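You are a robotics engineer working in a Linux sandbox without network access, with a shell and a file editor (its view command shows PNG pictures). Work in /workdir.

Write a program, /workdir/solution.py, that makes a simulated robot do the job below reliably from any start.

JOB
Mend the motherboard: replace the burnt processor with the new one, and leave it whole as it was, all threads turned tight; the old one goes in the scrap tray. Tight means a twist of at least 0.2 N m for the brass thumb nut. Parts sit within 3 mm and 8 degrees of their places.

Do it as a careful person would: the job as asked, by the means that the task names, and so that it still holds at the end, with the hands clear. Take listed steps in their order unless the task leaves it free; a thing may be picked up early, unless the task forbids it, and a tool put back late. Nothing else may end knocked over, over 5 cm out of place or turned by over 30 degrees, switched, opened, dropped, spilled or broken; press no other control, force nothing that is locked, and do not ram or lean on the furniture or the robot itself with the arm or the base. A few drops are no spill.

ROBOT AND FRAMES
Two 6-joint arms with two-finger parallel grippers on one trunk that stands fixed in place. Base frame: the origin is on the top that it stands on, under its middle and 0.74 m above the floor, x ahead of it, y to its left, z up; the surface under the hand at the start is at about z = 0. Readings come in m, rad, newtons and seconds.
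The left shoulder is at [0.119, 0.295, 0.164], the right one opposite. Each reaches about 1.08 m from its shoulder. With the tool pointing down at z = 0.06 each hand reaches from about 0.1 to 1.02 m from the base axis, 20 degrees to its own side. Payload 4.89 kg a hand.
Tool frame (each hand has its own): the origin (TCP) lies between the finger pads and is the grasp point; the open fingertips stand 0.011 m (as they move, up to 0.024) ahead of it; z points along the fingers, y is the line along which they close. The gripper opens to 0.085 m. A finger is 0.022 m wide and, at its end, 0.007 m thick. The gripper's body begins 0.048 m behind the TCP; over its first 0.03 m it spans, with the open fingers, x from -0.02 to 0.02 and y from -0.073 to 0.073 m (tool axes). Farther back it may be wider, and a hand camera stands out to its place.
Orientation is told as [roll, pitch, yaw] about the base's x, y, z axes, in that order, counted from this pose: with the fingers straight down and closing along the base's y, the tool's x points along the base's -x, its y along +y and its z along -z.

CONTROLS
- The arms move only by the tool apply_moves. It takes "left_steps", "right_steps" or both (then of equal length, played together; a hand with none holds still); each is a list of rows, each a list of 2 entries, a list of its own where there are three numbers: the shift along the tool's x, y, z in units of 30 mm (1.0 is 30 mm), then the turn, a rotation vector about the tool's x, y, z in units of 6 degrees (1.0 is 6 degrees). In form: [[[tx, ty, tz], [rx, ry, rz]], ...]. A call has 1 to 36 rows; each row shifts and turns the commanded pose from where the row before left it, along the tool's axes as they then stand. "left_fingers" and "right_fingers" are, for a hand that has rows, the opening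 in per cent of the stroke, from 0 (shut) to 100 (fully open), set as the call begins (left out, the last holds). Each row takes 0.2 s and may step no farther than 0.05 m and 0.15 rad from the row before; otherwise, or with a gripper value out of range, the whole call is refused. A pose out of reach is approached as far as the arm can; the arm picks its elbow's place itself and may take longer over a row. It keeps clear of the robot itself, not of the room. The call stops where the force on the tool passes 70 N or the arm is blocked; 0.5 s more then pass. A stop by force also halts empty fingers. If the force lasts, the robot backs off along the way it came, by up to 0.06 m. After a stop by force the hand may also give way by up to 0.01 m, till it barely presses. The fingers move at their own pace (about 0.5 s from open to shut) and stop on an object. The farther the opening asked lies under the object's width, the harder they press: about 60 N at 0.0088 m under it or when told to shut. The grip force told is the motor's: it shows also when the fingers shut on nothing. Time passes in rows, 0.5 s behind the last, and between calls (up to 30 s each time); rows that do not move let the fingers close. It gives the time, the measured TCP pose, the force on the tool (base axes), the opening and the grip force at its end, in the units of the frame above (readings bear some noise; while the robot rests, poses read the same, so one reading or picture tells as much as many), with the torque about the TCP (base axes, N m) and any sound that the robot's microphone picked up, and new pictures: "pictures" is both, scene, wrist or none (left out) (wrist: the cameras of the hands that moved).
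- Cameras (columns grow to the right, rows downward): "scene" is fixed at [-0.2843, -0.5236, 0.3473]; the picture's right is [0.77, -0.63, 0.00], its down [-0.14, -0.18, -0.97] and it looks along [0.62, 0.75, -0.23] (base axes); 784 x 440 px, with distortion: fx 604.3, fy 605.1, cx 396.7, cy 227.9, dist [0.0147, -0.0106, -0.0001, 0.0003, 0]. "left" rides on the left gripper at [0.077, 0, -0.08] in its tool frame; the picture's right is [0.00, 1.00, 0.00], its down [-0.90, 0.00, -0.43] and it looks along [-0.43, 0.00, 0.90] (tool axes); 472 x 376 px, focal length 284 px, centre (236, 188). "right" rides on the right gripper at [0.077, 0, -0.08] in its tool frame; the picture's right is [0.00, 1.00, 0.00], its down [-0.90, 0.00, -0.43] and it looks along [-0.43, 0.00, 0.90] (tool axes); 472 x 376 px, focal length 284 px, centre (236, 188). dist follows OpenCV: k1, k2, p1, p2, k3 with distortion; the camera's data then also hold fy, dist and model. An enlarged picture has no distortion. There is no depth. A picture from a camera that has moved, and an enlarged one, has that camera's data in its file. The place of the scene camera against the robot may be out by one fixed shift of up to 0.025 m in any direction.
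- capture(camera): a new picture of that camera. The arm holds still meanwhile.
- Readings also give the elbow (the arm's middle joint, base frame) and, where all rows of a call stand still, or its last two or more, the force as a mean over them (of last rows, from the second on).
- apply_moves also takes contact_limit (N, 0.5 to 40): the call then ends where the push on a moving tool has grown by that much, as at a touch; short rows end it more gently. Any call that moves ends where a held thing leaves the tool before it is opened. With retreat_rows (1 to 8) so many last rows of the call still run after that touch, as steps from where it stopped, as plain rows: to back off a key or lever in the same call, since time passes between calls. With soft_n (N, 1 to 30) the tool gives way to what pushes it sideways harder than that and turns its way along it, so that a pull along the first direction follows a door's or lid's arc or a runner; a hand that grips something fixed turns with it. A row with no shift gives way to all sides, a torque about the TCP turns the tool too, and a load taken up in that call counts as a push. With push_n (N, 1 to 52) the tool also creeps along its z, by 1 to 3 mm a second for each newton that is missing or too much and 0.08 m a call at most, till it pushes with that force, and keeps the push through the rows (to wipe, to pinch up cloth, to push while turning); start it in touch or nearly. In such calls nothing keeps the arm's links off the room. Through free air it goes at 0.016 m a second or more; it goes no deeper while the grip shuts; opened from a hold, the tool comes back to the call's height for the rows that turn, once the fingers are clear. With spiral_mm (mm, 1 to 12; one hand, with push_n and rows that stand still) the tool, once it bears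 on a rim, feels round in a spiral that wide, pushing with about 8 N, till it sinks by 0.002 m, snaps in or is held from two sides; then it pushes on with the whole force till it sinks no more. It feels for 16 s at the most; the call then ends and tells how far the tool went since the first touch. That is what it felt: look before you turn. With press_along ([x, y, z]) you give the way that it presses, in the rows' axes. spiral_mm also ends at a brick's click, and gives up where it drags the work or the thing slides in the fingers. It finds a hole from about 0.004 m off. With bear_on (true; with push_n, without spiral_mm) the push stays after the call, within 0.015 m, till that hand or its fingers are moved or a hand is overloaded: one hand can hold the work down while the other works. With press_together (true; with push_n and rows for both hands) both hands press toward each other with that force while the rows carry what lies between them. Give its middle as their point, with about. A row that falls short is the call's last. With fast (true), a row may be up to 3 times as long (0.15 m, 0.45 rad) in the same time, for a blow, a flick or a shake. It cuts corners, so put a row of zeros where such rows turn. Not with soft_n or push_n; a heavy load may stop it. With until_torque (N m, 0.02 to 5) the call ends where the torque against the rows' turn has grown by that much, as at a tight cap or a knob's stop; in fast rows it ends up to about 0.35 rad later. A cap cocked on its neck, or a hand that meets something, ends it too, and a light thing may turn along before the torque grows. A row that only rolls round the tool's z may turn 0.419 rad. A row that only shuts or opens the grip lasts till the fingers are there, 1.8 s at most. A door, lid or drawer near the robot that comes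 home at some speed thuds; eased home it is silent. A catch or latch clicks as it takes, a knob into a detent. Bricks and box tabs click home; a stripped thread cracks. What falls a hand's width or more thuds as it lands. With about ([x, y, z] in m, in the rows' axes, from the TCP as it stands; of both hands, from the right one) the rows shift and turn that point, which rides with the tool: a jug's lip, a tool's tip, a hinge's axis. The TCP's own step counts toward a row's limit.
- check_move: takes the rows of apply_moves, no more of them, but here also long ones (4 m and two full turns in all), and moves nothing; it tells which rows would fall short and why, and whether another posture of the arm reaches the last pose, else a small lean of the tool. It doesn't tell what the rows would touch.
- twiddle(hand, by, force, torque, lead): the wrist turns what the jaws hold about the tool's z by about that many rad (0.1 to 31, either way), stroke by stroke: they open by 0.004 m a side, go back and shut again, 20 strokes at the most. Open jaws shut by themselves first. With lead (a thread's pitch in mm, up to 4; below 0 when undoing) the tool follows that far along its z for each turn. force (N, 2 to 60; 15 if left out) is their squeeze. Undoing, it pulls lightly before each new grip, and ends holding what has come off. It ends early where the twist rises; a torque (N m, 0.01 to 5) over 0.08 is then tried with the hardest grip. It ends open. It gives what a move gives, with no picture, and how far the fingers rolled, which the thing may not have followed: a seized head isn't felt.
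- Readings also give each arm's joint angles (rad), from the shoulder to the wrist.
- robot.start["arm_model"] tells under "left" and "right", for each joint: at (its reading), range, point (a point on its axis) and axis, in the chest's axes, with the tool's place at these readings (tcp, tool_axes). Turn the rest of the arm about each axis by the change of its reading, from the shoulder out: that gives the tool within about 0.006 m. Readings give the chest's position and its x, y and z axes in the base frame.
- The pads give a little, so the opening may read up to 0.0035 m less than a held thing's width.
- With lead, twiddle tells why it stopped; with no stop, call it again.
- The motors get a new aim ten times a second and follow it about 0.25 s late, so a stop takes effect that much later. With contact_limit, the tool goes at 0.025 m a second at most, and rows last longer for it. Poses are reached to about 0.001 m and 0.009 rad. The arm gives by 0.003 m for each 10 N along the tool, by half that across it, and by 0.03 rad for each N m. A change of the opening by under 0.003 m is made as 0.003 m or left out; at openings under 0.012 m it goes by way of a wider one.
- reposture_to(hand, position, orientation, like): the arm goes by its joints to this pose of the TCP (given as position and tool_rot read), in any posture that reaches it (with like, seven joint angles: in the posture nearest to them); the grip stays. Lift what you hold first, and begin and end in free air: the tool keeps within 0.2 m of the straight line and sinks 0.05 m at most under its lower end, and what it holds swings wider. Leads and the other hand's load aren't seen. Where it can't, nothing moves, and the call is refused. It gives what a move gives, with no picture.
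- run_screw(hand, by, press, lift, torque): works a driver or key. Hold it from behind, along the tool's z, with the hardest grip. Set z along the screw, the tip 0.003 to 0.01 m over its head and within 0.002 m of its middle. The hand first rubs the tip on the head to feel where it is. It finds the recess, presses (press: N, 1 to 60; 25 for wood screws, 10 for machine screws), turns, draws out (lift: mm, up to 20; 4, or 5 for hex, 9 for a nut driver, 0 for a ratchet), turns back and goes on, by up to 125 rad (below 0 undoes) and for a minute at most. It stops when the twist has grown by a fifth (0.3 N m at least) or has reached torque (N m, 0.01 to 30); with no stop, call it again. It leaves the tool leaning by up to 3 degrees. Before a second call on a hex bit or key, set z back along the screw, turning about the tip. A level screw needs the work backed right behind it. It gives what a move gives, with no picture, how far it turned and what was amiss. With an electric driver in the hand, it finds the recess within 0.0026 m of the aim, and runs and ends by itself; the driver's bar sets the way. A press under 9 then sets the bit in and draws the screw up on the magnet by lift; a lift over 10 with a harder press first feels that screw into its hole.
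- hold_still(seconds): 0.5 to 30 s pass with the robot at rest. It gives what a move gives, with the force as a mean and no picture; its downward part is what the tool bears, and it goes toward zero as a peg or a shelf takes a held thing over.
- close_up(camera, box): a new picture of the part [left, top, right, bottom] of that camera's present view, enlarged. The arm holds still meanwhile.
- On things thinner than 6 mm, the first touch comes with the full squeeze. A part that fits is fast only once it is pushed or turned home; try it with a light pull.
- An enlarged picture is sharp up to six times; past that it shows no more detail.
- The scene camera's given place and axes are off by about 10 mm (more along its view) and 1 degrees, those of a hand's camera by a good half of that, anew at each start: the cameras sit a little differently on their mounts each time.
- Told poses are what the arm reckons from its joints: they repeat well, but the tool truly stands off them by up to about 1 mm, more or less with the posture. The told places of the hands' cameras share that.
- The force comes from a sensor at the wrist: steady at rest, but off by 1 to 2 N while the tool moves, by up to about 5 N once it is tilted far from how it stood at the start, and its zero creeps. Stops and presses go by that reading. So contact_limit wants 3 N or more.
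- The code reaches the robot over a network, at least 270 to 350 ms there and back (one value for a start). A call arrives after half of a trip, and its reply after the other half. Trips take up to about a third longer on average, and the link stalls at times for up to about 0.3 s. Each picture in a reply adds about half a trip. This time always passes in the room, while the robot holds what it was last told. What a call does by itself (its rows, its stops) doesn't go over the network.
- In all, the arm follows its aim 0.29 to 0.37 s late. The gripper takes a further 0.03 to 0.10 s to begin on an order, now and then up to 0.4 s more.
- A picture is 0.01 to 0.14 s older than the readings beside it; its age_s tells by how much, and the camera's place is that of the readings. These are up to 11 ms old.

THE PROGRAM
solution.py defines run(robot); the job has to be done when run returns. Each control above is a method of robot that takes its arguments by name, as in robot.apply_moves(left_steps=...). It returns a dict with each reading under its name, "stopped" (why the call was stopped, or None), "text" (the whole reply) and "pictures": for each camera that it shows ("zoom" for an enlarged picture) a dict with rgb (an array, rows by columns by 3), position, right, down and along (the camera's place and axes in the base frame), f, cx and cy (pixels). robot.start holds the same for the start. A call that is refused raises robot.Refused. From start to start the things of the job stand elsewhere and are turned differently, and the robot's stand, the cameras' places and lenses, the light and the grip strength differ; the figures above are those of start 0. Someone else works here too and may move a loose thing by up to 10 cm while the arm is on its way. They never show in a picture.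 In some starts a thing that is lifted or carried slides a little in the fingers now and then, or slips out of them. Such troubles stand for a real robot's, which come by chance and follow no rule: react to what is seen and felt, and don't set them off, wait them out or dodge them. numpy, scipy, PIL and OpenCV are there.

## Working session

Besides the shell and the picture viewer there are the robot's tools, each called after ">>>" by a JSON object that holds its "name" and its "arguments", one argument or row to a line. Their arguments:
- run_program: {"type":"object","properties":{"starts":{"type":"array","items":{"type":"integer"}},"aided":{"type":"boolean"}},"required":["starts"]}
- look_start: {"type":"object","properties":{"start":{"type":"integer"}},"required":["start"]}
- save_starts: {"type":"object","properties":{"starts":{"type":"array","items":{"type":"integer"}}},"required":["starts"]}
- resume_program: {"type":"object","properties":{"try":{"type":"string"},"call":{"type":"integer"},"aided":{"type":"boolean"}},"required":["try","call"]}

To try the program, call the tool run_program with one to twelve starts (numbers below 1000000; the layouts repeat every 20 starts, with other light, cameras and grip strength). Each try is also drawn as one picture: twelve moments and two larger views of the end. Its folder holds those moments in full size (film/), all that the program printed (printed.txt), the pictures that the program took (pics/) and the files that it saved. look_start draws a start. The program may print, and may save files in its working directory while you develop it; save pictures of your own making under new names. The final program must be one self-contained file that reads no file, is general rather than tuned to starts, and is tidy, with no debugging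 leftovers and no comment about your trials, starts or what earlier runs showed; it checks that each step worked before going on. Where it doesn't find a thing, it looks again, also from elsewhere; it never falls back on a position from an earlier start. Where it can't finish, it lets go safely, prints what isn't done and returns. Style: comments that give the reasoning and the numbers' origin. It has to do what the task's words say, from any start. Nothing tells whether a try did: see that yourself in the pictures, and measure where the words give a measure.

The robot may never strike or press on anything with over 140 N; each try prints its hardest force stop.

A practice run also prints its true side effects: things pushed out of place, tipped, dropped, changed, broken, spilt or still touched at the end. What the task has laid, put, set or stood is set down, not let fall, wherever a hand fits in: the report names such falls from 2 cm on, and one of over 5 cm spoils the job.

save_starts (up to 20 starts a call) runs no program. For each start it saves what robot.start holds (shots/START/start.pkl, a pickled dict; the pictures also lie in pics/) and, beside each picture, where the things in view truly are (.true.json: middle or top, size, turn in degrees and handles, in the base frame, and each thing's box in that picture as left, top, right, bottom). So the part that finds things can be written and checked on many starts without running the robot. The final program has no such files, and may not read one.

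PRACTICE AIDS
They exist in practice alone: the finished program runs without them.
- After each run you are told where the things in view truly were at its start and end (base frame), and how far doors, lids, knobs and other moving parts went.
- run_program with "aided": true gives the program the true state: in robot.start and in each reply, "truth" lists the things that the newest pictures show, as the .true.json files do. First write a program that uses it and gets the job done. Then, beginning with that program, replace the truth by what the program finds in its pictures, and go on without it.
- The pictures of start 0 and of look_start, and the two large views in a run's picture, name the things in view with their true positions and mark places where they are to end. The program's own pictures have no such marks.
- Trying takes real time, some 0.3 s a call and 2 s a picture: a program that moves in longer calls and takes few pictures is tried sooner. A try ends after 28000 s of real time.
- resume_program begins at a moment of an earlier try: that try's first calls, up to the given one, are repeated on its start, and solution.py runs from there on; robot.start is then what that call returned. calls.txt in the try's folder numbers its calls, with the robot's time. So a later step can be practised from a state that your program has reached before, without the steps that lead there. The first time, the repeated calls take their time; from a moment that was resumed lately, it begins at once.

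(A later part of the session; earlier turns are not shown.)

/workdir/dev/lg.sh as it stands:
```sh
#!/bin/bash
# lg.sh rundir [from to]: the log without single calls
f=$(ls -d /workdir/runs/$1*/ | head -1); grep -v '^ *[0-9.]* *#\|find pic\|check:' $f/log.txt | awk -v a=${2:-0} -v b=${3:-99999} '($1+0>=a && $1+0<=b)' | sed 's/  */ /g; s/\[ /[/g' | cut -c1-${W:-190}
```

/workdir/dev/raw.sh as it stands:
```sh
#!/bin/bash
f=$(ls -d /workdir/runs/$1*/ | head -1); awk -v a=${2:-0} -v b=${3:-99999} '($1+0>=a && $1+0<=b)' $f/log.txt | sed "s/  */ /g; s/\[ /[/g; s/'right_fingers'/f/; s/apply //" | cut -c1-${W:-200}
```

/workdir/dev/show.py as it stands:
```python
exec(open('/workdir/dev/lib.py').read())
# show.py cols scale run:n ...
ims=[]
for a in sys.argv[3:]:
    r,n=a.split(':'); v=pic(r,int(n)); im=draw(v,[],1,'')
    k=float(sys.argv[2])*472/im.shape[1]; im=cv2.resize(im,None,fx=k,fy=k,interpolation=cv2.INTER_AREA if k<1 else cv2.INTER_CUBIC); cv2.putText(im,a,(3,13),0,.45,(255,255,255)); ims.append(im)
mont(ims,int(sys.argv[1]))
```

```bash
cd /workdir && W=330 dev/raw.sh 019_start18 1482 1520 | cut -c1-330; python3 dev/show.py 3 1 019_start18:821 019_start18:1022 019_start18:1125 019_start18:882 019_start18:724 019_start18:772
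```

```text
1482.2 #820 30 {f: 100.0} [499.9 -500.8 249.3] [0. -0.3 90. ] F [-0.2, -0.4, 0.2] Mz 0.01 gap 85.2 0.0 
1482.2 #821 capture 
1482.2 SUSPECTS pic 821 [[688, -614, 0]] T [211 229 8] y70.0 t0 [688 -623 13] y66.0 t111
1487.9 #824 15 {f: 100.0} [625.7 -580.6 346.4] [0.7 0.1 90.3] F [-2.2, 0.4, 0.8] Mz 0.02 gap 85.2 0.0 >> stops so far: 1, the hardest at 159 N / stopped in row 11 (right hand): the force on the tool passed its limit at 159 N (the readings are from after the stop); the commanded pose is now the measured one
1487.9 PRINT no way to [687.9 -613.7 320. ][0. 0. 90.]
1493.5 #827 23 {f: 100.0} [656.5 -594.7 354.2] [-3.7 -7.8 -0.7] F [-0.3, 0.1, 0.1] Mz 0.02 gap 85.2 0.3 >> stops so far: 2, the hardest at 159 N / stopped in row 19 (right hand): the force on the tool passed its limit at 82 N (the readings are from after the stop); the commanded pose is now the measured one
1493.5 PRINT no way to [687.9 -613.7 320. ][0. 0. -30.]
1497.3 #830 31 {f: 100.0} [651.2 -590.6 350.3] [-2.6 -8.3 -34.4] F [-0.3, 0.2, 0.5] Mz -0.01 gap 85.2 0.0 >> stops so far: 3, the hardest at 159 N / stopped in row 11 (right hand): the force on the tool passed its limit at 94 N (the readings are from after the stop); the commanded pose is now the measured one
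1497.3 PRINT no way to [687.9 -613.7 320. ][0. 0. 180.]
1500.3 #833 16 {f: 100.0} [646.8 -584.4 348.5] [-2. -8.4 -39.1] F [0.1, -0.1, -1.1] Mz -0.01 gap 85.2 0.1 >> stops so far: 4, the hardest at 159 N / stopped in row 7 (right hand): the force on the tool passed its limit at 100 N (the readings are from after the stop); the commanded pose is now the measured one
1500.3 PRINT no way to [687.9 -613.7 320. ][0. 0. -90.]
1504.7 #836 18 {f: 100.0} [659.5 -615. 349.1] [1.4 -10.6 9.3] F [-0.9, 0.3, 0.8] Mz -0.01 gap 85.2 0.0 >> stops so far: 5, the hardest at 159 N / stopped in row 13 (right hand): the force on the tool passed its limit at 93 N (the readings are from after the stop); the commanded pose is now the measured one
1504.7 PRINT no way to [687.9 -613.7 320. ][0. 0. 30.]
1508.4 #839 25 {f: 100.0} [651.8 -625.6 349.1] [0.7 -9.9 35.6] F [-0.4, -0.6, -1.0] Mz 0.03 gap 85.2 0.1 >> stops so far: 6, the hardest at 159 N / stopped in row 10 (right hand): the force on the tool passed its limit at 96 N (the readings are from after the stop); the commanded pose is now the measured one
1508.4 PRINT no way to [687.9 -613.7 320. ][0. 0. 135.]
1508.4 INSPECT first thumb nut False at [688. -614. -0.] pic 817 mid [263.9 -327. 2.2] tilt 73 col 0.59 met 0.37 t 4 T [211 229 8] y70.0 t0 [688 -623 13] y66.0 t111
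1517.5 #842 36 {f: 100.0} [123.1 -125.5 257.6] [-0.8 1.5 2.6] F [0.4, 0.0, 0.0] Mz 0.02 gap 85.2 0.1 >> stops so far: 6, the hardest at 159 N
1517.5 PRINT no way to [150. -100. 250.][0. 0. 0.]
```

View /workdir/pics/m.png

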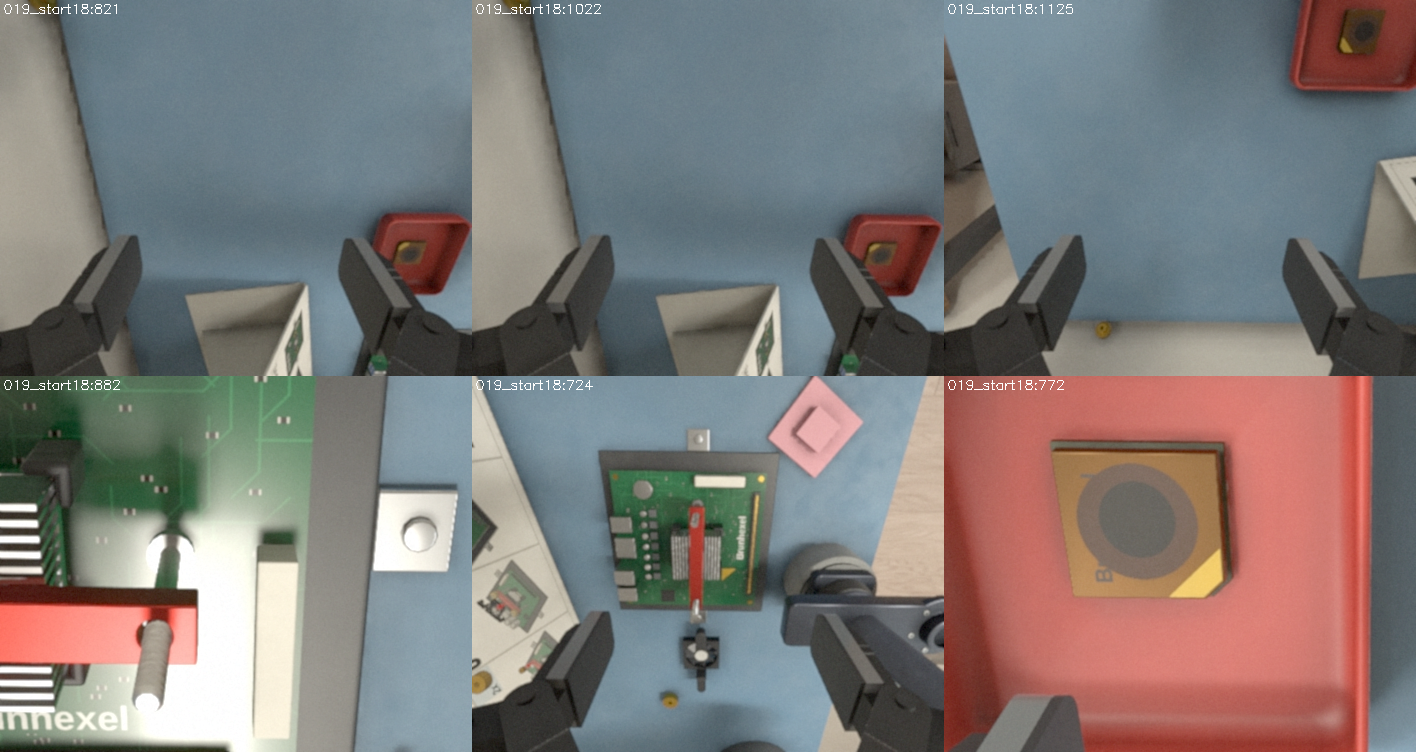

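```bash
cd /workdir && dev/lg.sh 019_start17 190 760 | cut -c1-175 | sed 's/ T \[165 200.*\] y-90.0 t0 / T /' | head -70
```

```text
 193.8 PRINT DROP first thumb nut [170.5 30.7 26.5][0. -0. 0.1]
 195.2 PRINT The first thumb nut has slipped out of the fingers.
 196.8 LOCATE first thumb nut
 196.8 PRINT Looking for the first thumb nut.
 200.7 SUSPECTS pic 110 [[202, 29, 0], [168, 234, 25], [160, 252, 0]] T 
 222.2 INSPECT first thumb nut True at [202. 29. -0.] pic 122 mid [202.4 28.7 3. ] tilt 1 col 0.93 met 0.71 t 4 T 
 222.2 PICK first thumb nut
 222.2 LOCATE first thumb nut
 234.8 SIGHT first thumb nut False [202.3 28.7 0. ][0. 0. 115.] T 
 234.8 PRINT Looking for the first thumb nut.
 240.8 SUSPECTS pic 130 [[203, 29, 0], [160, 238, 25]] T 
 262.1 INSPECT first thumb nut True at [203. 29. -0.] pic 142 mid [202.4 28.8 2.8] tilt 1 col 0.93 met 0.72 t 4 T 
 283.9 LOCATE first thumb nut
 283.9 PRINT Looking for the first thumb nut.
 289.5 SUSPECTS pic 155 [[202, 29, 0], [161, 235, 25], [158, 255, 0]] T 
 311.0 INSPECT first thumb nut True at [202. 29. -0.] pic 167 mid [202.4 29.9 2.9] tilt 1 col 0.94 met 0.71 t 4 T 
 326.6 LOCATE first thumb nut
 326.6 PRINT Looking for the first thumb nut.
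 332.2 SUSPECTS pic 180 [[202, 30, 0], [160, 239, 25], [159, 261, 0]] T 
 353.9 INSPECT first thumb nut True at [202. 30. -0.] pic 192 mid [202.2 30.4 2.8] tilt 1 col 0.90 met 0.72 t 4 T 
 372.4 LOCATE first thumb nut
 372.4 PRINT Looking for the first thumb nut.
 376.8 SUSPECTS pic 205 [[203, 31, 0], [152, 250, 0], [161, 234, 25]] T [203 31 8] y120.0 t180
 398.4 INSPECT first thumb nut True at [203. 31. -0.] pic 217 mid [203. 31.2 3.1] tilt 1 col 0.93 met 0.73 t 4 T [203 31 8] y120.0 t180
 423.4 LOCATE first thumb nut
 423.4 PRINT Looking for the first thumb nut.
 430.0 SUSPECTS pic 231 [[203, 31, 0], [160, 235, 25], [153, 258, 0]] T [203 31 8] y120.0 t180
 451.5 INSPECT first thumb nut True at [203. 31. -0.] pic 243 mid [203.4 31.5 2.5] tilt 0 col 0.90 met 0.71 t 5 T [203 31 8] y120.0 t180
 471.7 LOCATE first thumb nut
 471.7 PRINT Looking for the first thumb nut.
 476.4 SUSPECTS pic 256 [[203, 31, 0], [161, 234, 25], [159, 261, 0]] T [203 31 8] y120.0 t180
 498.1 INSPECT first thumb nut True at [203. 31. -0.] pic 268 mid [203.3 31.4 2.7] tilt 1 col 0.91 met 0.72 t 5 T [203 31 8] y120.0 t180
 523.0 LOCATE first thumb nut
 523.0 PRINT Looking for the first thumb nut.
 530.1 SUSPECTS pic 282 [[203, 31, 0], [160, 234, 25]] T 
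 551.7 INSPECT first thumb nut True at [203. 31. -0.] pic 294 mid [203. 31.1 2.7] tilt 0 col 0.93 met 0.70 t 5 T 
 571.6 LOCATE first thumb nut
 571.6 PRINT Looking for the first thumb nut.
 576.6 SUSPECTS pic 307 [[203, 31, 0], [160, 234, 25], [159, 261, 0]] T [203 31 8] y120.0 t180
 598.3 INSPECT first thumb nut True at [203. 31. -0.] pic 319 mid [203.2 31.4 3.2] tilt 0 col 0.92 met 0.73 t 5 T [203 31 8] y120.0 t180
 620.0 GRIP first thumb nut [203.3 31.5 0. ][0. -0. -135.] in tool [-2.9 0.3 29.4] T [203 31 8] y120.0 t180
 622.3 FREE_PLACE first thumb nut
 622.3 PLACE [210. 0. 0.][-0. -0. -180.]
 622.3 SET_DOWN first thumb nut
 625.2 PRINT DROP first thumb nut [205.6 23.2 13.3][-0.1 -0. -147.9]
 627.3 PRINT The first thumb nut has slipped out of the fingers.
 628.9 LOCATE first thumb nut
 628.9 PRINT Looking for the first thumb nut.
 636.8 SUSPECTS pic 337 [[203, 23, 0], [152, 262, 0], [161, 242, 25]] T 
 658.5 INSPECT first thumb nut True at [203. 23. -0.] pic 349 mid [202.6 23.1 2.7] tilt 0 col 0.93 met 0.69 t 5 T 
 658.5 PICK first thumb nut
 658.5 LOCATE first thumb nut
 671.8 SIGHT first thumb nut False [202.5 23.1 0. ][0. 0. 56.1] T 
 671.8 PRINT Looking for the first thumb nut.
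 677.8 SUSPECTS pic 357 [[203, 22, 0], [160, 247, 25], [157, 272, 0]] T 
 699.5 INSPECT first thumb nut True at [203. 22. -0.] pic 369 mid [202.6 23.1 2.9] tilt 0 col 0.93 met 0.71 t 5 T 
 722.2 LOCATE first thumb nut
 722.2 PRINT Looking for the first thumb nut.
 727.8 SUSPECTS pic 382 [[203, 24, 0], [160, 246, 25], [160, 275, 0]] T 
 749.5 INSPECT first thumb nut True at [203. 24. -0.] pic 394 mid [202.6 23.4 2.5] tilt 0 col 0.94 met 0.69 t 5 T 
```

```bash
cd /workdir && dev/lg.sh 019_start15 465 1340 | cut -c1-175 | grep -v 'LOCATE\|Looking\|PICK' | head -70
```

```text
 465.3 GRIP clamp bar [164.7 149.8 55.8][0. -0. -0.3] in tool [0.7 0. 27.7] T [165 150 60] y-90.0 t0
 469.1 FREE_PLACE clamp bar
 469.1 PLACE [420. -260. 0.][0. 0. -0.3]
 469.1 SET_DOWN clamp bar
 472.3 PRINT DROP clamp bar [162. 96.5 106.2][-0.1 -0.1 -0.3]
 473.7 PRINT The clamp bar has slipped out of the fingers.
 479.0 SUSPECTS pic 300 [[64, 1, 0], [157, 147, 25], [113, 127, 25]] T [64 1 8] y-120.0 t177
 489.8 INSPECT clamp bar False at [64. 1. -0.] pic 253 mid [190.1 326.8 8.3] tilt 1 col 1.00 met 0.80 t 5 T [64 1 8] y-120.0 t177
 515.0 INSPECT clamp bar True at [157. 147. 25.] pic 323 mid [161.7 155.3 23.5] tilt 88 col 0.58 met 0.77 t 5 T [64 1 8] y-120.0 t177
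 525.5 SUSPECTS pic 327 [[147, 146, 0], [169, 145, 0], [113, 128, 25]] T [64 1 8] y-120.0 t177
 548.8 INSPECT clamp bar True at [147. 146. -0.] pic 339 mid [156.5 172.8 0.9] tilt 87 col 0.61 met 0.71 t 5 T [64 1 8] y-120.0 t177
 548.8 SET_RIGHT clamp bar
 548.8 DRAG_OUT clamp bar
 571.8 SUSPECTS pic 349 [[150, 156, 0], [150, 136, 25]] T [64 1 8] y-120.0 t177
 595.1 INSPECT clamp bar True at [150. 156. -0.] pic 361 mid [156.1 159.7 16. ] tilt 86 col 0.61 met 0.62 t 4 T [64 1 8] y-120.0 t177
 595.1 SET_RIGHT clamp bar
 595.1 DRAG_OUT clamp bar
 619.0 SUSPECTS pic 371 [[177, 144, 0], [154, 149, 0], [110, 128, 0]] T [64 1 8] y-120.0 t177
 642.2 INSPECT clamp bar False at [177. 144. -0.] pic 383 mid [139.3 159.7 58.6] tilt 73 col 0.66 met 0.52 t 5 T [64 1 8] y-120.0 t177
 668.5 INSPECT clamp bar True at [154. 149. -0.] pic 395 mid [157.8 156.1 30.6] tilt 88 col 0.61 met 0.75 t 4 T [64 1 8] y-120.0 t177
 668.5 SET_RIGHT clamp bar
 696.0 SUSPECTS pic 407 [[149, 144, 0], [113, 150, 25]] T [64 1 8] y-120.0 t177
 719.2 INSPECT clamp bar True at [149. 144. -0.] pic 419 mid [154.2 164.1 20.5] tilt 91 col 0.57 met 0.67 t 5 T [64 1 8] y-120.0 t177
 719.2 SET_RIGHT clamp bar
 719.2 DRAG_OUT clamp bar
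 743.7 SUSPECTS pic 429 [[97, 112, 0]] T [64 1 8] y-120.0 t177
 766.6 INSPECT clamp bar False at [97. 112. -0.] pic 441 mid [95. 97.7 77.1] tilt 90 col 0.66 met 0.46 t 4 T [64 1 8] y-120.0 t177
 788.6 INSPECT clamp bar True at [125. 170. 21.] pic 456 mid [152.4 149.6 14.7] tilt 80 col 0.60 met 0.77 t 4 T [64 1 8] y-120.0 t177
 788.6 SET_RIGHT clamp bar
 788.6 DRAG_OUT clamp bar
 810.8 SUSPECTS pic 466 [[97, 101, 0], [97, 121, 0], [97, 148, 0]] T [64 1 8] y-120.0 t177
 833.3 INSPECT clamp bar False at [97. 101. -0.] pic 478 mid [95.1 91.3 93.7] tilt 90 col 0.65 met 0.50 t 4 T [64 1 8] y-120.0 t177
 859.3 INSPECT clamp bar False at [97. 121. -0.] pic 490 mid [94.2 93.4 74.6] tilt 89 col 0.70 met 0.46 t 4 T [64 1 8] y-120.0 t177
 881.2 INSPECT clamp bar True at [97. 148. -0.] pic 505 mid [115.1 115.9 66.5] tilt 68 col 0.63 met 0.60 t 5 T [64 1 8] y-120.0 t177
 881.2 SET_RIGHT clamp bar
 908.4 SUSPECTS pic 517 [[96, 126, 0], [96, 105, 25], [97, 146, 0]] T [64 1 8] y-120.0 t177
 931.2 INSPECT clamp bar False at [96. 126. -0.] pic 529 mid [96.3 108. 83.5] tilt 88 col 0.63 met 0.44 t 4 T [64 1 8] y-120.0 t177
 957.2 INSPECT clamp bar False at [96. 105. 25.] pic 541 mid [115.1 101.6 79.2] tilt 76 col 0.61 met 0.54 t 4 T [64 1 8] y-120.0 t177
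 978.8 INSPECT clamp bar True at [97. 146. -0.] pic 556 mid [117.7 142.1 80.1] tilt 104 col 0.61 met 0.66 t 4 T [64 1 8] y-120.0 t177
 978.8 SET_RIGHT clamp bar
1006.8 SUSPECTS pic 568 [[96, 110, 0], [96, 131, 0], [96, 154, 0]] T [64 1 8] y-120.0 t177
1028.9 INSPECT clamp bar True at [96. 110. -0.] pic 580 mid [117. 118.7 84. ] tilt 106 col 0.63 met 0.59 t 4 T [64 1 8] y-120.0 t177
1028.9 SET_RIGHT clamp bar
1057.3 SUSPECTS pic 603 [[97, 108, 25], [97, 150, 0], [65, 1, 0]] T [64 1 8] y-120.0 t177
1080.1 INSPECT clamp bar False at [97. 108. 25.] pic 615 mid [95.5 100.6 102.6] tilt 90 col 0.66 met 0.47 t 4 T [64 1 8] y-120.0 t177
1101.6 INSPECT clamp bar True at [97. 150. -0.] pic 630 mid [124.4 128.2 83.9] tilt 109 col 0.58 met 0.69 t 4 T [64 1 8] y-120.0 t177
1101.6 SET_RIGHT clamp bar
1129.2 SUSPECTS pic 642 [[96, 120, 0], [97, 99, 25], [97, 140, 25]] T [64 1 8] y-120.0 t177
1152.1 INSPECT clamp bar False at [96. 120. -0.] pic 654 mid [83.2 131. 93.9] tilt 73 col 0.68 met 0.42 t 4 T [64 1 8] y-120.0 t177
1178.2 INSPECT clamp bar False at [97. 99. 25.] pic 666 mid [96.1 103.3 96.2] tilt 88 col 0.65 met 0.46 t 4 T [64 1 8] y-120.0 t177
1203.8 INSPECT clamp bar False at [97. 140. 25.] pic 678 mid [95.9 106.2 103.3] tilt 90 col 0.71 met 0.44 t 4 T [64 1 8] y-120.0 t177
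1230.0 INSPECT clamp bar False at [124. 128. 30.] pic 690 mid [103.6 112.6 81.7] tilt 96 col 0.66 met 0.48 t 4 T [64 1 8] y-120.0 t177
1240.3 SUSPECTS pic 694 [[63, 1, 0], [253, -66, 0], [53, -17, 0]] T [64 1 8] y-120.0 t177
1251.7 INSPECT clamp bar False at [63. 1. 0.] pic 690 mid [103.6 112.6 81.7] tilt 96 col 0.66 met 0.48 t 4 T [64 1 8] y-120.0 t177
1279.1 INSPECT clamp bar False at [253. -66. -0.] pic 718 mid [252.3 -60.7 14. ] tilt 77 col 0.79 met 0.42 t 4 T [64 1 8] y-120.0 t177
1308.0 INSPECT clamp bar True at [53. -17. -0.] pic 741 mid [64. 0.7 8. ] tilt 4 col 0.73 met 0.70 t 4 T [64 1 8] y-120.0 t177
1308.0 SET_RIGHT clamp bar
1308.0 DRAG_OUT clamp bar
1330.8 PRINT no way to [72.3 0.7 50.8][31.3 -0. 177.3]
1330.8 PRINT Stopped: cannot reach the clamp bar. Not done: the clamp bar taken off; the heat sink taken off; the burnt processor laid in the scrap tray; the new processor put
1330.8 WITHDRAW 
```

```bash
cd /workdir && dev/lg.sh 019_start16 180 2440 | cut -c1-165 | grep -v 'LOCATE\|Looking\|PICK\|SUSPECTS\|FREE_PL\|SET_DOWN' | sed 's/ T \[165 150.*\] y-90.0 t0 / T /' | head -120
```

```text
 181.0 PLACE [160. -50. 0.][0. 0. -0.1]
 184.2 PRINT DROP first thumb nut [162.9 9. 68.2][-0.4 0.1 -0.1]
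 185.5 PRINT The first thumb nut has slipped out of the fingers.
 212.1 INSPECT first thumb nut False at [139. -113. -0.] pic 121 mid [139. -112.5 2.5] tilt 1 col 0.83 met 0.49 t 4 T 
 237.3 INSPECT first thumb nut False at [135. 133. -0.] pic 133 mid [130.7 140.2 4.3] tilt 71 col 0.36 met 0.42 t 4 T 
 262.9 INSPECT first thumb nut False at [138. 111. 25.] pic 145 mid [142.6 113.3 52.2] tilt 111 col 0.11 met 0.62 t 4 T 
 288.4 INSPECT first thumb nut False at [163. 9. 30.] pic 157 mid [153.7 20.5 18.3] tilt 89 col 0.31 met 0.59 t 4 T 
 317.6 INSPECT first thumb nut False at [144. 162. 25.] pic 175 mid [164.4 150.7 73.7] tilt 4 col 0.77 met 0.50 t 4 T 
 340.1 INSPECT first thumb nut False at [154. 181. 0.] pic 189 mid [165.2 149.9 49.6] tilt 83 col 0.63 met 0.31 t 5 T 
 358.0 INSPECT first thumb nut False at [135. 188. 0.] pic 201 mid [141.5 176.5 -15.8] tilt 92 col 0.27 met 0.57 t 3 T 
 394.4 INSPECT first thumb nut False at [173. 169. 0.] pic 221 mid [157.5 176.4 -12.6] tilt 89 col 0.31 met 0.28 t 5 T 
 420.3 INSPECT first thumb nut False at [191. 163. -0.] pic 233 mid [161. 152.1 50.5] tilt 70 col 0.41 met 0.39 t 4 T 
 461.3 INSPECT first thumb nut True at [164. -127. 25.] pic 253 mid [139.3 -112.4 7.6] tilt 178 col 0.80 met 0.61 t 5 T 
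 493.0 INSPECT first thumb nut False at [140. -113. -0.] pic 269 mid [139. -112.4 7.4] tilt 178 col 0.80 met 0.51 t 5 T 
 517.6 INSPECT first thumb nut False at [163. 188. 25.] pic 283 mid [163.4 154.2 72.2] tilt 67 col 0.72 met 0.37 t 5 T 
 542.9 INSPECT first thumb nut False at [125. 149. 0.] pic 295 mid [131.6 132.8 -4.3] tilt 105 col 0.43 met 0.38 t 5 T 
 576.1 INSPECT first thumb nut True at [153. -133. 25.] pic 311 mid [139.1 -112.2 2.3] tilt 1 col 0.82 met 0.61 t 5 T 
 620.9 INSPECT first thumb nut True at [139. -113. -0.] pic 336 mid [138.8 -112.4 7.6] tilt 179 col 0.81 met 0.55 t 5 T [139 -113 8] y171.0 t1
 620.9 SET_RIGHT first thumb nut
 645.5 PLACE [315.9 -294.7 12.8][46.5 -96.5 -96.5]
 683.2 INSPECT first thumb nut True at [311. -291. -0.] pic 366 mid [310.6 -290.2 13.3] tilt 91 col 0.89 met 0.58 t 5 T [310 -290 13] y-129.0 
 683.2 SET_RIGHT first thumb nut
 707.1 PLACE [315.6 -295. 12.8][44.2 -98.7 -98.7]
 709.1 PRINT DROP first thumb nut [315.2 -294.9 31.1][44.1 -98.8 -98.6]
 710.5 PRINT The first thumb nut has slipped out of the fingers.
 733.7 INSPECT first thumb nut True at [294. -277. -0.] pic 396 mid [294.7 -275.9 7.5] tilt 179 col 1.00 met 0.57 t 5 T [294 -276 8] y-146.0 t
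 764.2 INSPECT first thumb nut True at [294. -276. -0.] pic 412 mid [294.8 -275.9 7.4] tilt 179 col 1.00 met 0.57 t 4 T [294 -276 8] y-146.0 t
 764.2 SET_RIGHT first thumb nut
 787.0 PLACE [317.2 -292. 12.8][61.2 -80.5 -80.5]
 834.8 INSPECT first thumb nut True at [311. -292. -0.] pic 444 mid [311. -292.4 12.4] tilt 89 col 0.86 met 0.62 t 4 T [310 -293 13] y75.0 t90
 834.8 SET_RIGHT first thumb nut
 858.7 PLACE [313.7 -296.5 12.8][28.9 -110.9 -110.9]
 890.5 INSPECT first thumb nut True at [309. -290. -0.] pic 477 mid [309. -289.6 13.5] tilt 90 col 0.85 met 0.62 t 4 T [308 -290 13] y29.0 t90
 890.5 SET_RIGHT first thumb nut
 907.7 PLACE [310. -290. 0.][0. -0. -108.7]
 947.7 INSPECT first thumb nut True at [309. -290. -0.] pic 507 mid [309.9 -289.3 7.4] tilt 2 col 1.00 met 0.62 t 5 T [309 -289 8] y51.0 t0
 966.0 GRIP first thumb nut [308.8 -289.4 0.1][0. -0. -0.4] in tool [-0.4 1. 26.3] T [310 -289 8] y51.0 t0
 968.2 PLACE [310. -290. 0.][0. 0. -0.4]
 978.7 SIGHT first thumb nut True [310.6 -289.8 0. ][0. -0. -0.4] T [311 -290 8] y51.0 t0
 978.7 TAKE_OFF second thumb nut
 978.7 UNSCREW second thumb nut
 991.0 NUT 1.08 T [311 -290 8] y51.0 t0
1074.4 GRIP second thumb nut [164.3 150.6 71.3][0. -0. -0.5] in tool [0.1 1.1 26.6] T [165 150 79] y73.0 t0 [311 -290 8] y51.0 t0
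1077.3 PLACE [300. 280. 0.][0. 0. -0.5]
1091.5 SIGHT second thumb nut True [300.5 279.6 0.1][0. -0. -0.5] T [301 279 8] y74.0 t0 [311 -290 8] y51.0 t0
1091.5 TAKE_OFF clamp bar
1096.6 SIGHT clamp bar True [164.2 100.2 55.8][0. 0. -0.7] T [165 100 60] y-90.0 t0
1104.2 GRIP clamp bar [164.3 100.2 55.9][0.1 -0. 0.2] in tool [0.4 0.4 27.9] T [164 100 60] y-90.0 t0
1107.9 PLACE [410. -230. 0.][0. 0. 0.1]
1127.0 SIGHT clamp bar True [409.3 -230. 0.1][0.1 0. -1.2] T [410 -230 5] y-91.0 t0
1127.0 TAKE_OFF heat sink
1134.0 SIGHT heat sink True [164.2 100.2 31.9][0.1 -0. 0.1] T [165 100 45] y-90.0 t0
1141.8 GRIP heat sink [164.9 100. 32. ][-0. -0. -0.3] in tool [0.4 -0.1 33.1] T [164 100 45] y-90.0 t0
1144.3 PLACE [390. -360. 0.][0. 0. -0.3]
1149.1 PRINT DROP heat sink [204. -26.5 39.5][-0. 0. -0.3]
1150.5 PRINT The heat sink has slipped out of the fingers.
1180.1 INSPECT heat sink True at [205. -43. -0.] pic 634 mid [201.2 -29.6 21. ] tilt 34 col 0.61 met 0.60 t 12 T [202 -28 16] y-95.0 t6
1221.7 INSPECT heat sink True at [204. -43. 25.] pic 650 mid [201.7 -27.2 14.1] tilt 128 col 0.60 met 0.61 t 11 T [202 -28 16] y-95.0 t6
1221.7 SET_RIGHT heat sink
1221.7 DRAG_OUT heat sink
1276.0 INSPECT heat sink True at [207. -30. -0.] pic 672 mid [207.1 -33. 8.7] tilt 61 col 0.55 met 0.64 t 11 T [205 -31 16] y-95.0 t6
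1276.0 SET_RIGHT heat sink
1334.1 INSPECT heat sink True at [203. -47. 25.] pic 696 mid [202.4 -34.5 18.7] tilt 48 col 0.71 met 0.63 t 11 T [203 -32 16] y-100.0 t6
1334.1 SET_RIGHT heat sink
1358.9 PLACE [390. -360. 0.][-0. 0. -142.5]
1363.3 PRINT DROP heat sink [259.5 -179.1 36.9][-1. 40.2 -162.5]
1364.9 PRINT The heat sink has slipped out of the fingers.
1395.0 INSPECT heat sink True at [260. -190. -0.] pic 724 mid [258.3 -191.9 20.8] tilt 6 col 0.85 met 0.67 t 11 T [259 -191 17] y-96.0 t0
1436.3 INSPECT heat sink True at [260. -191. -0.] pic 740 mid [258.6 -191.2 18.2] tilt 3 col 0.86 met 0.72 t 11 T [259 -191 17] y-96.0 t0
1459.1 GRIP heat sink [259.3 -192.1 5.2][0. -0. -6.5] in tool [4.3 -0.2 36.3] T [259 -191 17] y-96.0 t0
1461.4 PLACE [360. -380. 0.][0. 0. -6.5]
1476.9 SIGHT heat sink True [358.4 -379.5 0.1][0.1 -0. -5.9] T [359 -379 13] y-96.0 t0
1476.9 SCRAP 
1482.2 SIGHT scrap tray True [250.1 -170.5 0. ][-0.1 -0.2 -90.2] T [250 -170 13] y-90.0 t0
1487.8 SIGHT burnt processor True [164.5 100.2 26. ][-0. 0. -0.4] T [165 100 29] y-90.0 t0
1495.2 GRIP burnt processor [164.2 100.4 25.9][-0. -0. -1.2] in tool [-0.3 0.7 20.1] T [165 100 29] y-90.0 t0
1505.5 SIGHT scrap tray True [250.6 -169.2 0.2][-0.1 -0.2 -90.1] T [250 -170 13] y-90.0 t0
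1519.3 SIGHT scrap tray True [250.2 -170.4 0.4][-0.1 -0.2 -90.2] T [250 -170 13] y-90.0 t0
1525.2 SIGHT burnt processor True [250.1 -170.8 4. ][0. -0. -90.5] T [250 -172 7] y180.0 t0
1525.2 PUT_ON new processor
1530.4 SIGHT new processor True [40. -109.4 16.2][0.1 0.1 -28. ] T [40 -110 19] y-118.0 t0
1538.1 GRIP new processor [39.5 -108.8 16. ][-0.1 0. -28.3] in tool [0.3 0.7 19.4] T [40 -109 19] y-118.0 t0
1540.4 OFFER new processor
1546.8 HELD new processor change [-0.2 0.1 -0.1][-0.1 -0.1 0.1] middle [164.7 100.5 47.1][-0.2 0. -0.3] T [166 100 47] y-90.0 t0
1555.4 HELD new processor change [-0.1 0.1 0. ][0.1 0. -0.1] middle [164.5 101. 31. ][0.2 0.2 -0.3] T [165 101 31] y-90.0 t0
1563.2 HELD new processor change [0.1 -0.2 -0.2][0. 0. 0.1] middle [163.9 100.6 29.1][-0.4 -0.2 -0.5] T [165 100 29] y-90.0 t0
1575.7 MISFIT new processor 1.32 [0.1 0.5 -0.7][1.8 0. -0.3] T [165 100 29] y-90.0 t0
1575.7 PUT_ON heat sink
1582.7 SIGHT heat sink True [358.6 -379.2 0.2][0.1 -0. -5.9] T [359 -379 13] y-96.0 t0
1591.2 GRIP heat sink [358.7 -379.2 0.4][0. -0. -6.1] in tool [0. -0.2 32.7] T [358 -379 13] y-96.0 t0
1593.5 OFFER heat sink
1604.4 HELD heat sink change [-0. -10.1 -2.6][-28.7 -0.2 -0.4] middle [165.6 96.2 60.5][-28.6 0.1 -0.5] T [165 100 65] y-90.0 t0
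1604.4 PLACE [390. -360. 0.][0. 0. 44.5]
1648.2 INSPECT heat sink True at [387. -357. -0.] pic 863 mid [387.5 -357.4 12.5] tilt 2 col 0.91 met 0.77 t 12 T [387 -357 13] y-46.0 t0
1674.5 GRIP heat sink [387.3 -356.5 0.1][-0. 0. 44.4] in tool [-1. -0.2 33.3] T [387 -356 13] y-45.0 t0
1676.9 OFFER heat sink
1689.1 HELD heat sink change [0.2 -10.5 -1.5][-29.4 -0. -0.3] middle [164.9 96.1 61.5][-29.4 0.1 -0.2] T [164 100 65] y-90.0 t0
1689.1 PLACE [530. -260. 0.][0. 0. -0.2]
1734.6 INSPECT heat sink True at [530. -255. -0.] pic 899 mid [529.6 -254.2 14.2] tilt 5 col 0.81 met 0.67 t 12 T [529 -254 13] y-90.0 t0
1734.6 SET_RIGHT heat sink
1756.6 PLACE [530. -300. 0.][-0. 0. -2.2]
1795.2 INSPECT heat sink True at [531. -301. -0.] pic 928 mid [530.6 -300.2 13.8] tilt 4 col 0.79 met 0.68 t 12 T [530 -300 13] y-92.0 t0
1795.2 SET_RIGHT heat sink
1819.1 PLACE [530. -340. 0.][-0. 0. -4.5]
1857.3 INSPECT heat sink True at [531. -341. -0.] pic 957 mid [530.5 -339.9 14.3] tilt 2 col 0.90 met 0.70 t 12 T [530 -341 13] y-95.0 t0
1882.6 GRIP heat sink [530.5 -340.2 0.2][-0. 0. -6.6] in tool [-0.4 -0.2 32.3] T [530 -340 13] y-96.0 t0
1885.0 OFFER heat sink
1897.6 HELD heat sink change [-0. -10.7 -8.5][-30.2 -0. -0.2] middle [164.8 95.9 54.2][-30.2 0.4 -0.6] T [164 100 58] y-90.0 t1
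1897.6 PLACE [340. -390. 0.][0. 0. 89.3]
1951.0 INSPECT heat sink True at [335. -391. 0.] pic 993 mid [334.2 -389.7 12.7] tilt 1 col 0.88 met 0.74 t 12 T [334 -390 13] y0.0 t0
1969.8 GRIP heat sink [334.4 -389.2 0.1][0. 0. 89.7] in tool [-0. -0.1 33. ] T [334 -389 13] y0.0 t0
1972.1 OFFER heat sink
1983.4 HELD heat sink change [-0.1 -9.7 -3.8][-28.4 -0.2 -0.3] middle [165.8 96.8 59.6][-28.6 -0.3 -0.8] T [166 100 64] y-90.0 t0
1983.4 PLACE [440. -350. 0.][0. 0. 44.3]
2004.9 SIGHT heat sink True [437.9 -348.7 0.1][0. 0. 44.3] T [438 -348 13] y-46.0 t0
2012.6 GRIP heat sink [437.7 -348.5 0.2][0. 0. 44.2] in tool [-0.5 -0.1 32.6] T [437 -349 13] y-46.0 t0
2014.9 OFFER heat sink
2025.9 HELD heat sink change [0.1 -10.9 -1.6][-30. 0. -0.4] middle [165.8 95.8 60.7][-30.2 -0.1 -0.7] T [165 100 64] y-90.0 t0
2025.9 PLACE [440. -350. 0.][0. 0. 44.4]
2069.3 INSPECT heat sink True at [436. -346. -0.] pic 1051 mid [436.6 -347.1 12.7] tilt 3 col 0.88 met 0.76 t 13 T [435 -346 13] y-45.0 t0
```

```bash
cd /workdir && grep -h CAL runs/01[79]*/log.txt | grep -v CALIB | cut -c1-150; dev/raw.sh 019_start16 0 70 | grep -v check | cut -c1-150 | head -50; dev/raw.sh 019_start16 1583 1605
```

```text
  56.0   CAL [3.7 3.6 6.2][-0.   0.4 -0.2] [164.8  50.1   0. ][ 0.  0. -0.]
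  56.4   CAL [ 1.4 -0.4  0.6][ 0.1  0.  -0.7] [164.9  50.2   0. ][0.  0.  0.1]
  51.8   CAL [ 1.9  5.3 -7.3][ 0.1 -0.  -0.4] [165.  50.   0.][0. 0. 0.]
  53.8   CAL [ 4.7  0.2 -8.2][0.2 0.7 0. ] [165.2  50.5   0. ][0. 0. 0.]
  55.6   CAL [ -3.2  -1.1 -10.1][-0.5 -0.8 -0.2] [165.2 150.1   0. ][0. 0. 0.]
  53.0   CAL [-1.5 -3.1  9.6][-0.5 -0.8  0.3] [165.2 100.4   0. ][ 0.   0.  -0.2]
  55.7   CAL [ 2.8  4.4 -4.4][0.6 0.  0.2] [164.8 150.5   0. ][ 0.  0. -0.]
  56.6   CAL [-2.6  3.1 -7.6][-0.1  0.1 -0.9] [164.6 -49.6   0. ][0.  0.  0.1]
 0.0 /workdir/runs/019_start16 16
 0.0 SURVEY 
 1.5 #1 [581.1 -150.1 303.1] [0. 0. 0.1] F [-0.1, -0.3, 0.2] Mz 0.0 gap 85.1 0.0 
 3.3 #2 [581.1 -150.1 303.1] [0. 0. 0.1] F [-0.1, 0.1, 0.1] Mz 0.0 gap 85.1 0.1 
 5.0 #3 4 [580.9 -149.8 400.1] [0. 0. 0.1] F [0.4, -0.2, 0.2] Mz -0.02 gap 85.1 0.1 
 8.6 #4 13 {f: 100.0} [419.4 -519.7 400.1] [0.1 0.1 89.9] F [0.3, 0.3, 0.2] Mz 0.01 gap 85.1 0.1 
 8.6 #5 capture 
 11.8 #6 9 {f: 100.0} [299.9 -220.3 399.9] [-0.1 0. 89.9] F [0.4, -0.6, 0.5] Mz 0.01 gap 85.1 0.1 
 11.8 #7 capture 
 14.4 #8 6 {f: 100.0} [279.4 0.4 400.2] [-0.1 -0.1 89.9] F [0.3, -0.5, 0.7] Mz 0.0 gap 85.1 0.0 
 14.4 #9 capture 
 14.4 CALIBRATE 
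 21.4 #10 5 [150.6 114.1 400.3] [0. 0.1 90.3] F [0.3, -0.6, 0.7] Mz 0.0 gap 85.1 0.0 
 23.6 #12 5 [150.4 113.4 233.3] [-0.2 -0.2 94. ] F [0.2, -0.6, 0.8] Mz 0.01 gap 85.1 0.1 
 23.6 #13 capture 
 23.6 find pic 13 [160.6 95.7 9.9][-0.5 0.3 0.4] col 0.94 met 0.91 t 0.2
 28.1 #15 13 [146.7 164.7 172.8] [0.3 -0.1 -176.1] F [0.6, -0.1, 0.6] Mz 0.01 gap 85.1 0.0 
 28.1 #16 capture 
 28.1 find pic 16 [169.6 95.6 10.3][-0.2 -0.4 0.4] col 0.46 met 0.91 t 0.2
 30.7 #18 4 [155. 64.4 173. ] [-0.4 0. -175.9] F [0.0, 0.1, 0.1] Mz 0.01 gap 85.1 0.0 
 30.7 #19 capture 
 30.7 find pic 19 [169.1 95.3 9.6][-0.3 -0.4 0.4] col 0.67 met 0.91 t 0.2
 35.9 #21 16 [150.6 114.6 182.1] [0.3 25.2 94.6] F [0.8, 1.5, 0.3] Mz -0.06 gap 85.1 0.0 
 35.9 #22 capture 
 35.9 find pic 22 [159.4 100.5 9.8][-0.5 0.4 0.3] col 0.95 met 0.93 t 0.2
 38.8 #24 5 [151.5 114.7 108.4] [-0.1 0. 94.2] F [0.4, -0.1, 0.5] Mz 0.02 gap 85.1 0.0 
 38.8 #25 capture 
 38.8 find pic 25 [165.9 101.1 3.2][0.8 -0.3 -0.2] col 0.81 met 0.66 t 0.2
 43.3 #27 13 [146.6 163.9 173.1] [0.1 -0.2 3.8] F [-0.2, -0.6, 0.1] Mz 0.0 gap 85.1 0.1 
 43.3 #28 capture 
 43.3 find pic 28 [161.3 105.3 9. ][0.3 0.5 0.4] col 0.95 met 0.94 t 0.2
 46.0 #30 4 [154.8 64.4 172.9] [0.1 0.1 4.4] F [0.1, 0.4, 0.7] Mz 0.01 gap 85.1 0.0 
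 46.0 #31 capture 
 46.0 find pic 31 [160.4 105.1 9.6][0.2 0.5 0.4] col 0.95 met 0.91 t 0.2
 50.5 #33 13 [150.7 114.9 182.4] [0.1 -0.2 -86.1] F [0.3, -0.1, 0.4] Mz -0.01 gap 85.1 0.1 
 50.5 #34 capture 
 50.5 find pic 34 [170. 104.6 9.9][0.5 -0.2 0.4] col 0.94 met 0.92 t 0.2
 53.0 #36 3 [150.3 114.3 108.6] [-0.1 0.4 -86.1] F [0.6, 0.3, 0.7] Mz 0.01 gap 85.1 0.1 
 53.0 #37 capture 
 53.0 find pic 37 [169.4 103.9 9.6][0.4 -0.3 0.4] col 0.89 met 0.91 t 0.2
 53.0 CAL [-1.5 -3.1 9.6][-0.5 -0.8 0.3] [165.2 100.4 0. ][0. 0. -0.2]
 53.0 find pic 37 [251.8 -170.6 -0.3][-0.2 -0.2 -91. ] col 0.68 met 0.67 t 0.0
 53.0 find pic 37 [40.5 -108.3 0.2][0.1 0.1 -27.8] col 0.57 met 0.95 t 0.0
 53.0 TAKE_OFF fan
 53.0 PICK fan
 53.0 LOCATE fan
 61.1 #40 29 {f: 100.0} [165.8 100.6 159.8] [0. 0.3 89.9] F [0.2, 0.3, 0.0] Mz -0.01 gap 85.1 0.0 
 61.1 #41 close_up [87, 56, 400, 305] 
 61.1 find pic 41 [164.5 100.5 68. ][-0. -0. -0.] col 0.81 met 0.89 t 0.2
 61.1 SIGHT fan True [164.5 100.5 68. ][-0. -0. -0.] T [165 100 83] y-90.0 t0
1586.1 #831 2 {f: 77.6} [359.2 -378.6 68. ] [0.1 -0.1 84. ] F [1.2, -1.8, 1.7] Mz 0.03 gap 66.3 0.1 
1587.5 #832 2 [358.9 -379.6 58.9] [0.1 -0.1 84. ] F [1.0, -1.3, 1.7] Mz 0.02 gap 66.3 0.1 
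1589.8 #833 7 {'contact_limit': 5} [358.3 -379.2 33. ] [-0.3 -0.2 84.4] F [1.2, -1.6, 1.4] Mz 0.02 gap 66.3 0.0 
1591.2 #834 1 {f: 47.1} [358.3 -379.2 33.1] [-0.4 -0.1 84.4] F [1.3, -1.8, 1.9] Mz 0.02 gap 50.0 47.4 
1591.2 #835 close_up [133, 170, 354, 346] 
1591.2 find pic 835 [358.7 -379.2 0.4][0. -0. -6.1] col 0.07 met 0.62 t 0.1
1591.2 GRIP heat sink [358.7 -379.2 0.4][0. -0. -6.1] in tool [0. -0.2 32.7] T [358 -379 13] y-96.0 t0
1593.5 #836 4 [358.1 -379.3 45. ] [-0.3 -0.2 84.4] F [1.2, -1.1, -0.4] Mz 0.0 gap 50.0 47.0 
1593.5 OFFER heat sink
1602.0 #838 36 [174.7 68.6 139.7] [-0.2 -0.2 89.8] F [0.9, -1.2, 0.6] Mz 0.0 gap 50.0 47.3 
1604.4 #839 7 [165.3 100. 84.4] [-0.2 -0.2 90.3] F [0.4, -1.8, 1.1] Mz 0.01 gap 50.0 47.3 
1604.4 #840 close_up [120, 158, 368, 356] 
1604.4 find pic 840 [165.5 90. 49.1][-28.6 0.1 -0.5] col 0.56 met 0.56 t 0.3
1604.4 HELD heat sink change [-0. -10.1 -2.6][-28.7 -0.2 -0.4] middle [165.6 96.2 60.5][-28.6 0.1 -0.5] T [165 100 65] y-90.0 t0
1604.4 FREE_PLACE heat sink
1604.4 PLACE [390. -360. 0.][0. 0. 44.5]
1604.4 SET_DOWN heat sink
```

```bash
cd /workdir && python3 dev/show.py 4 1 019_start16:25 019_start16:835 019_start16:840 019_start16:863  019_start16:121 019_start16:634 019_start17:122 019_start15:323
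```

```text
(no output)
```

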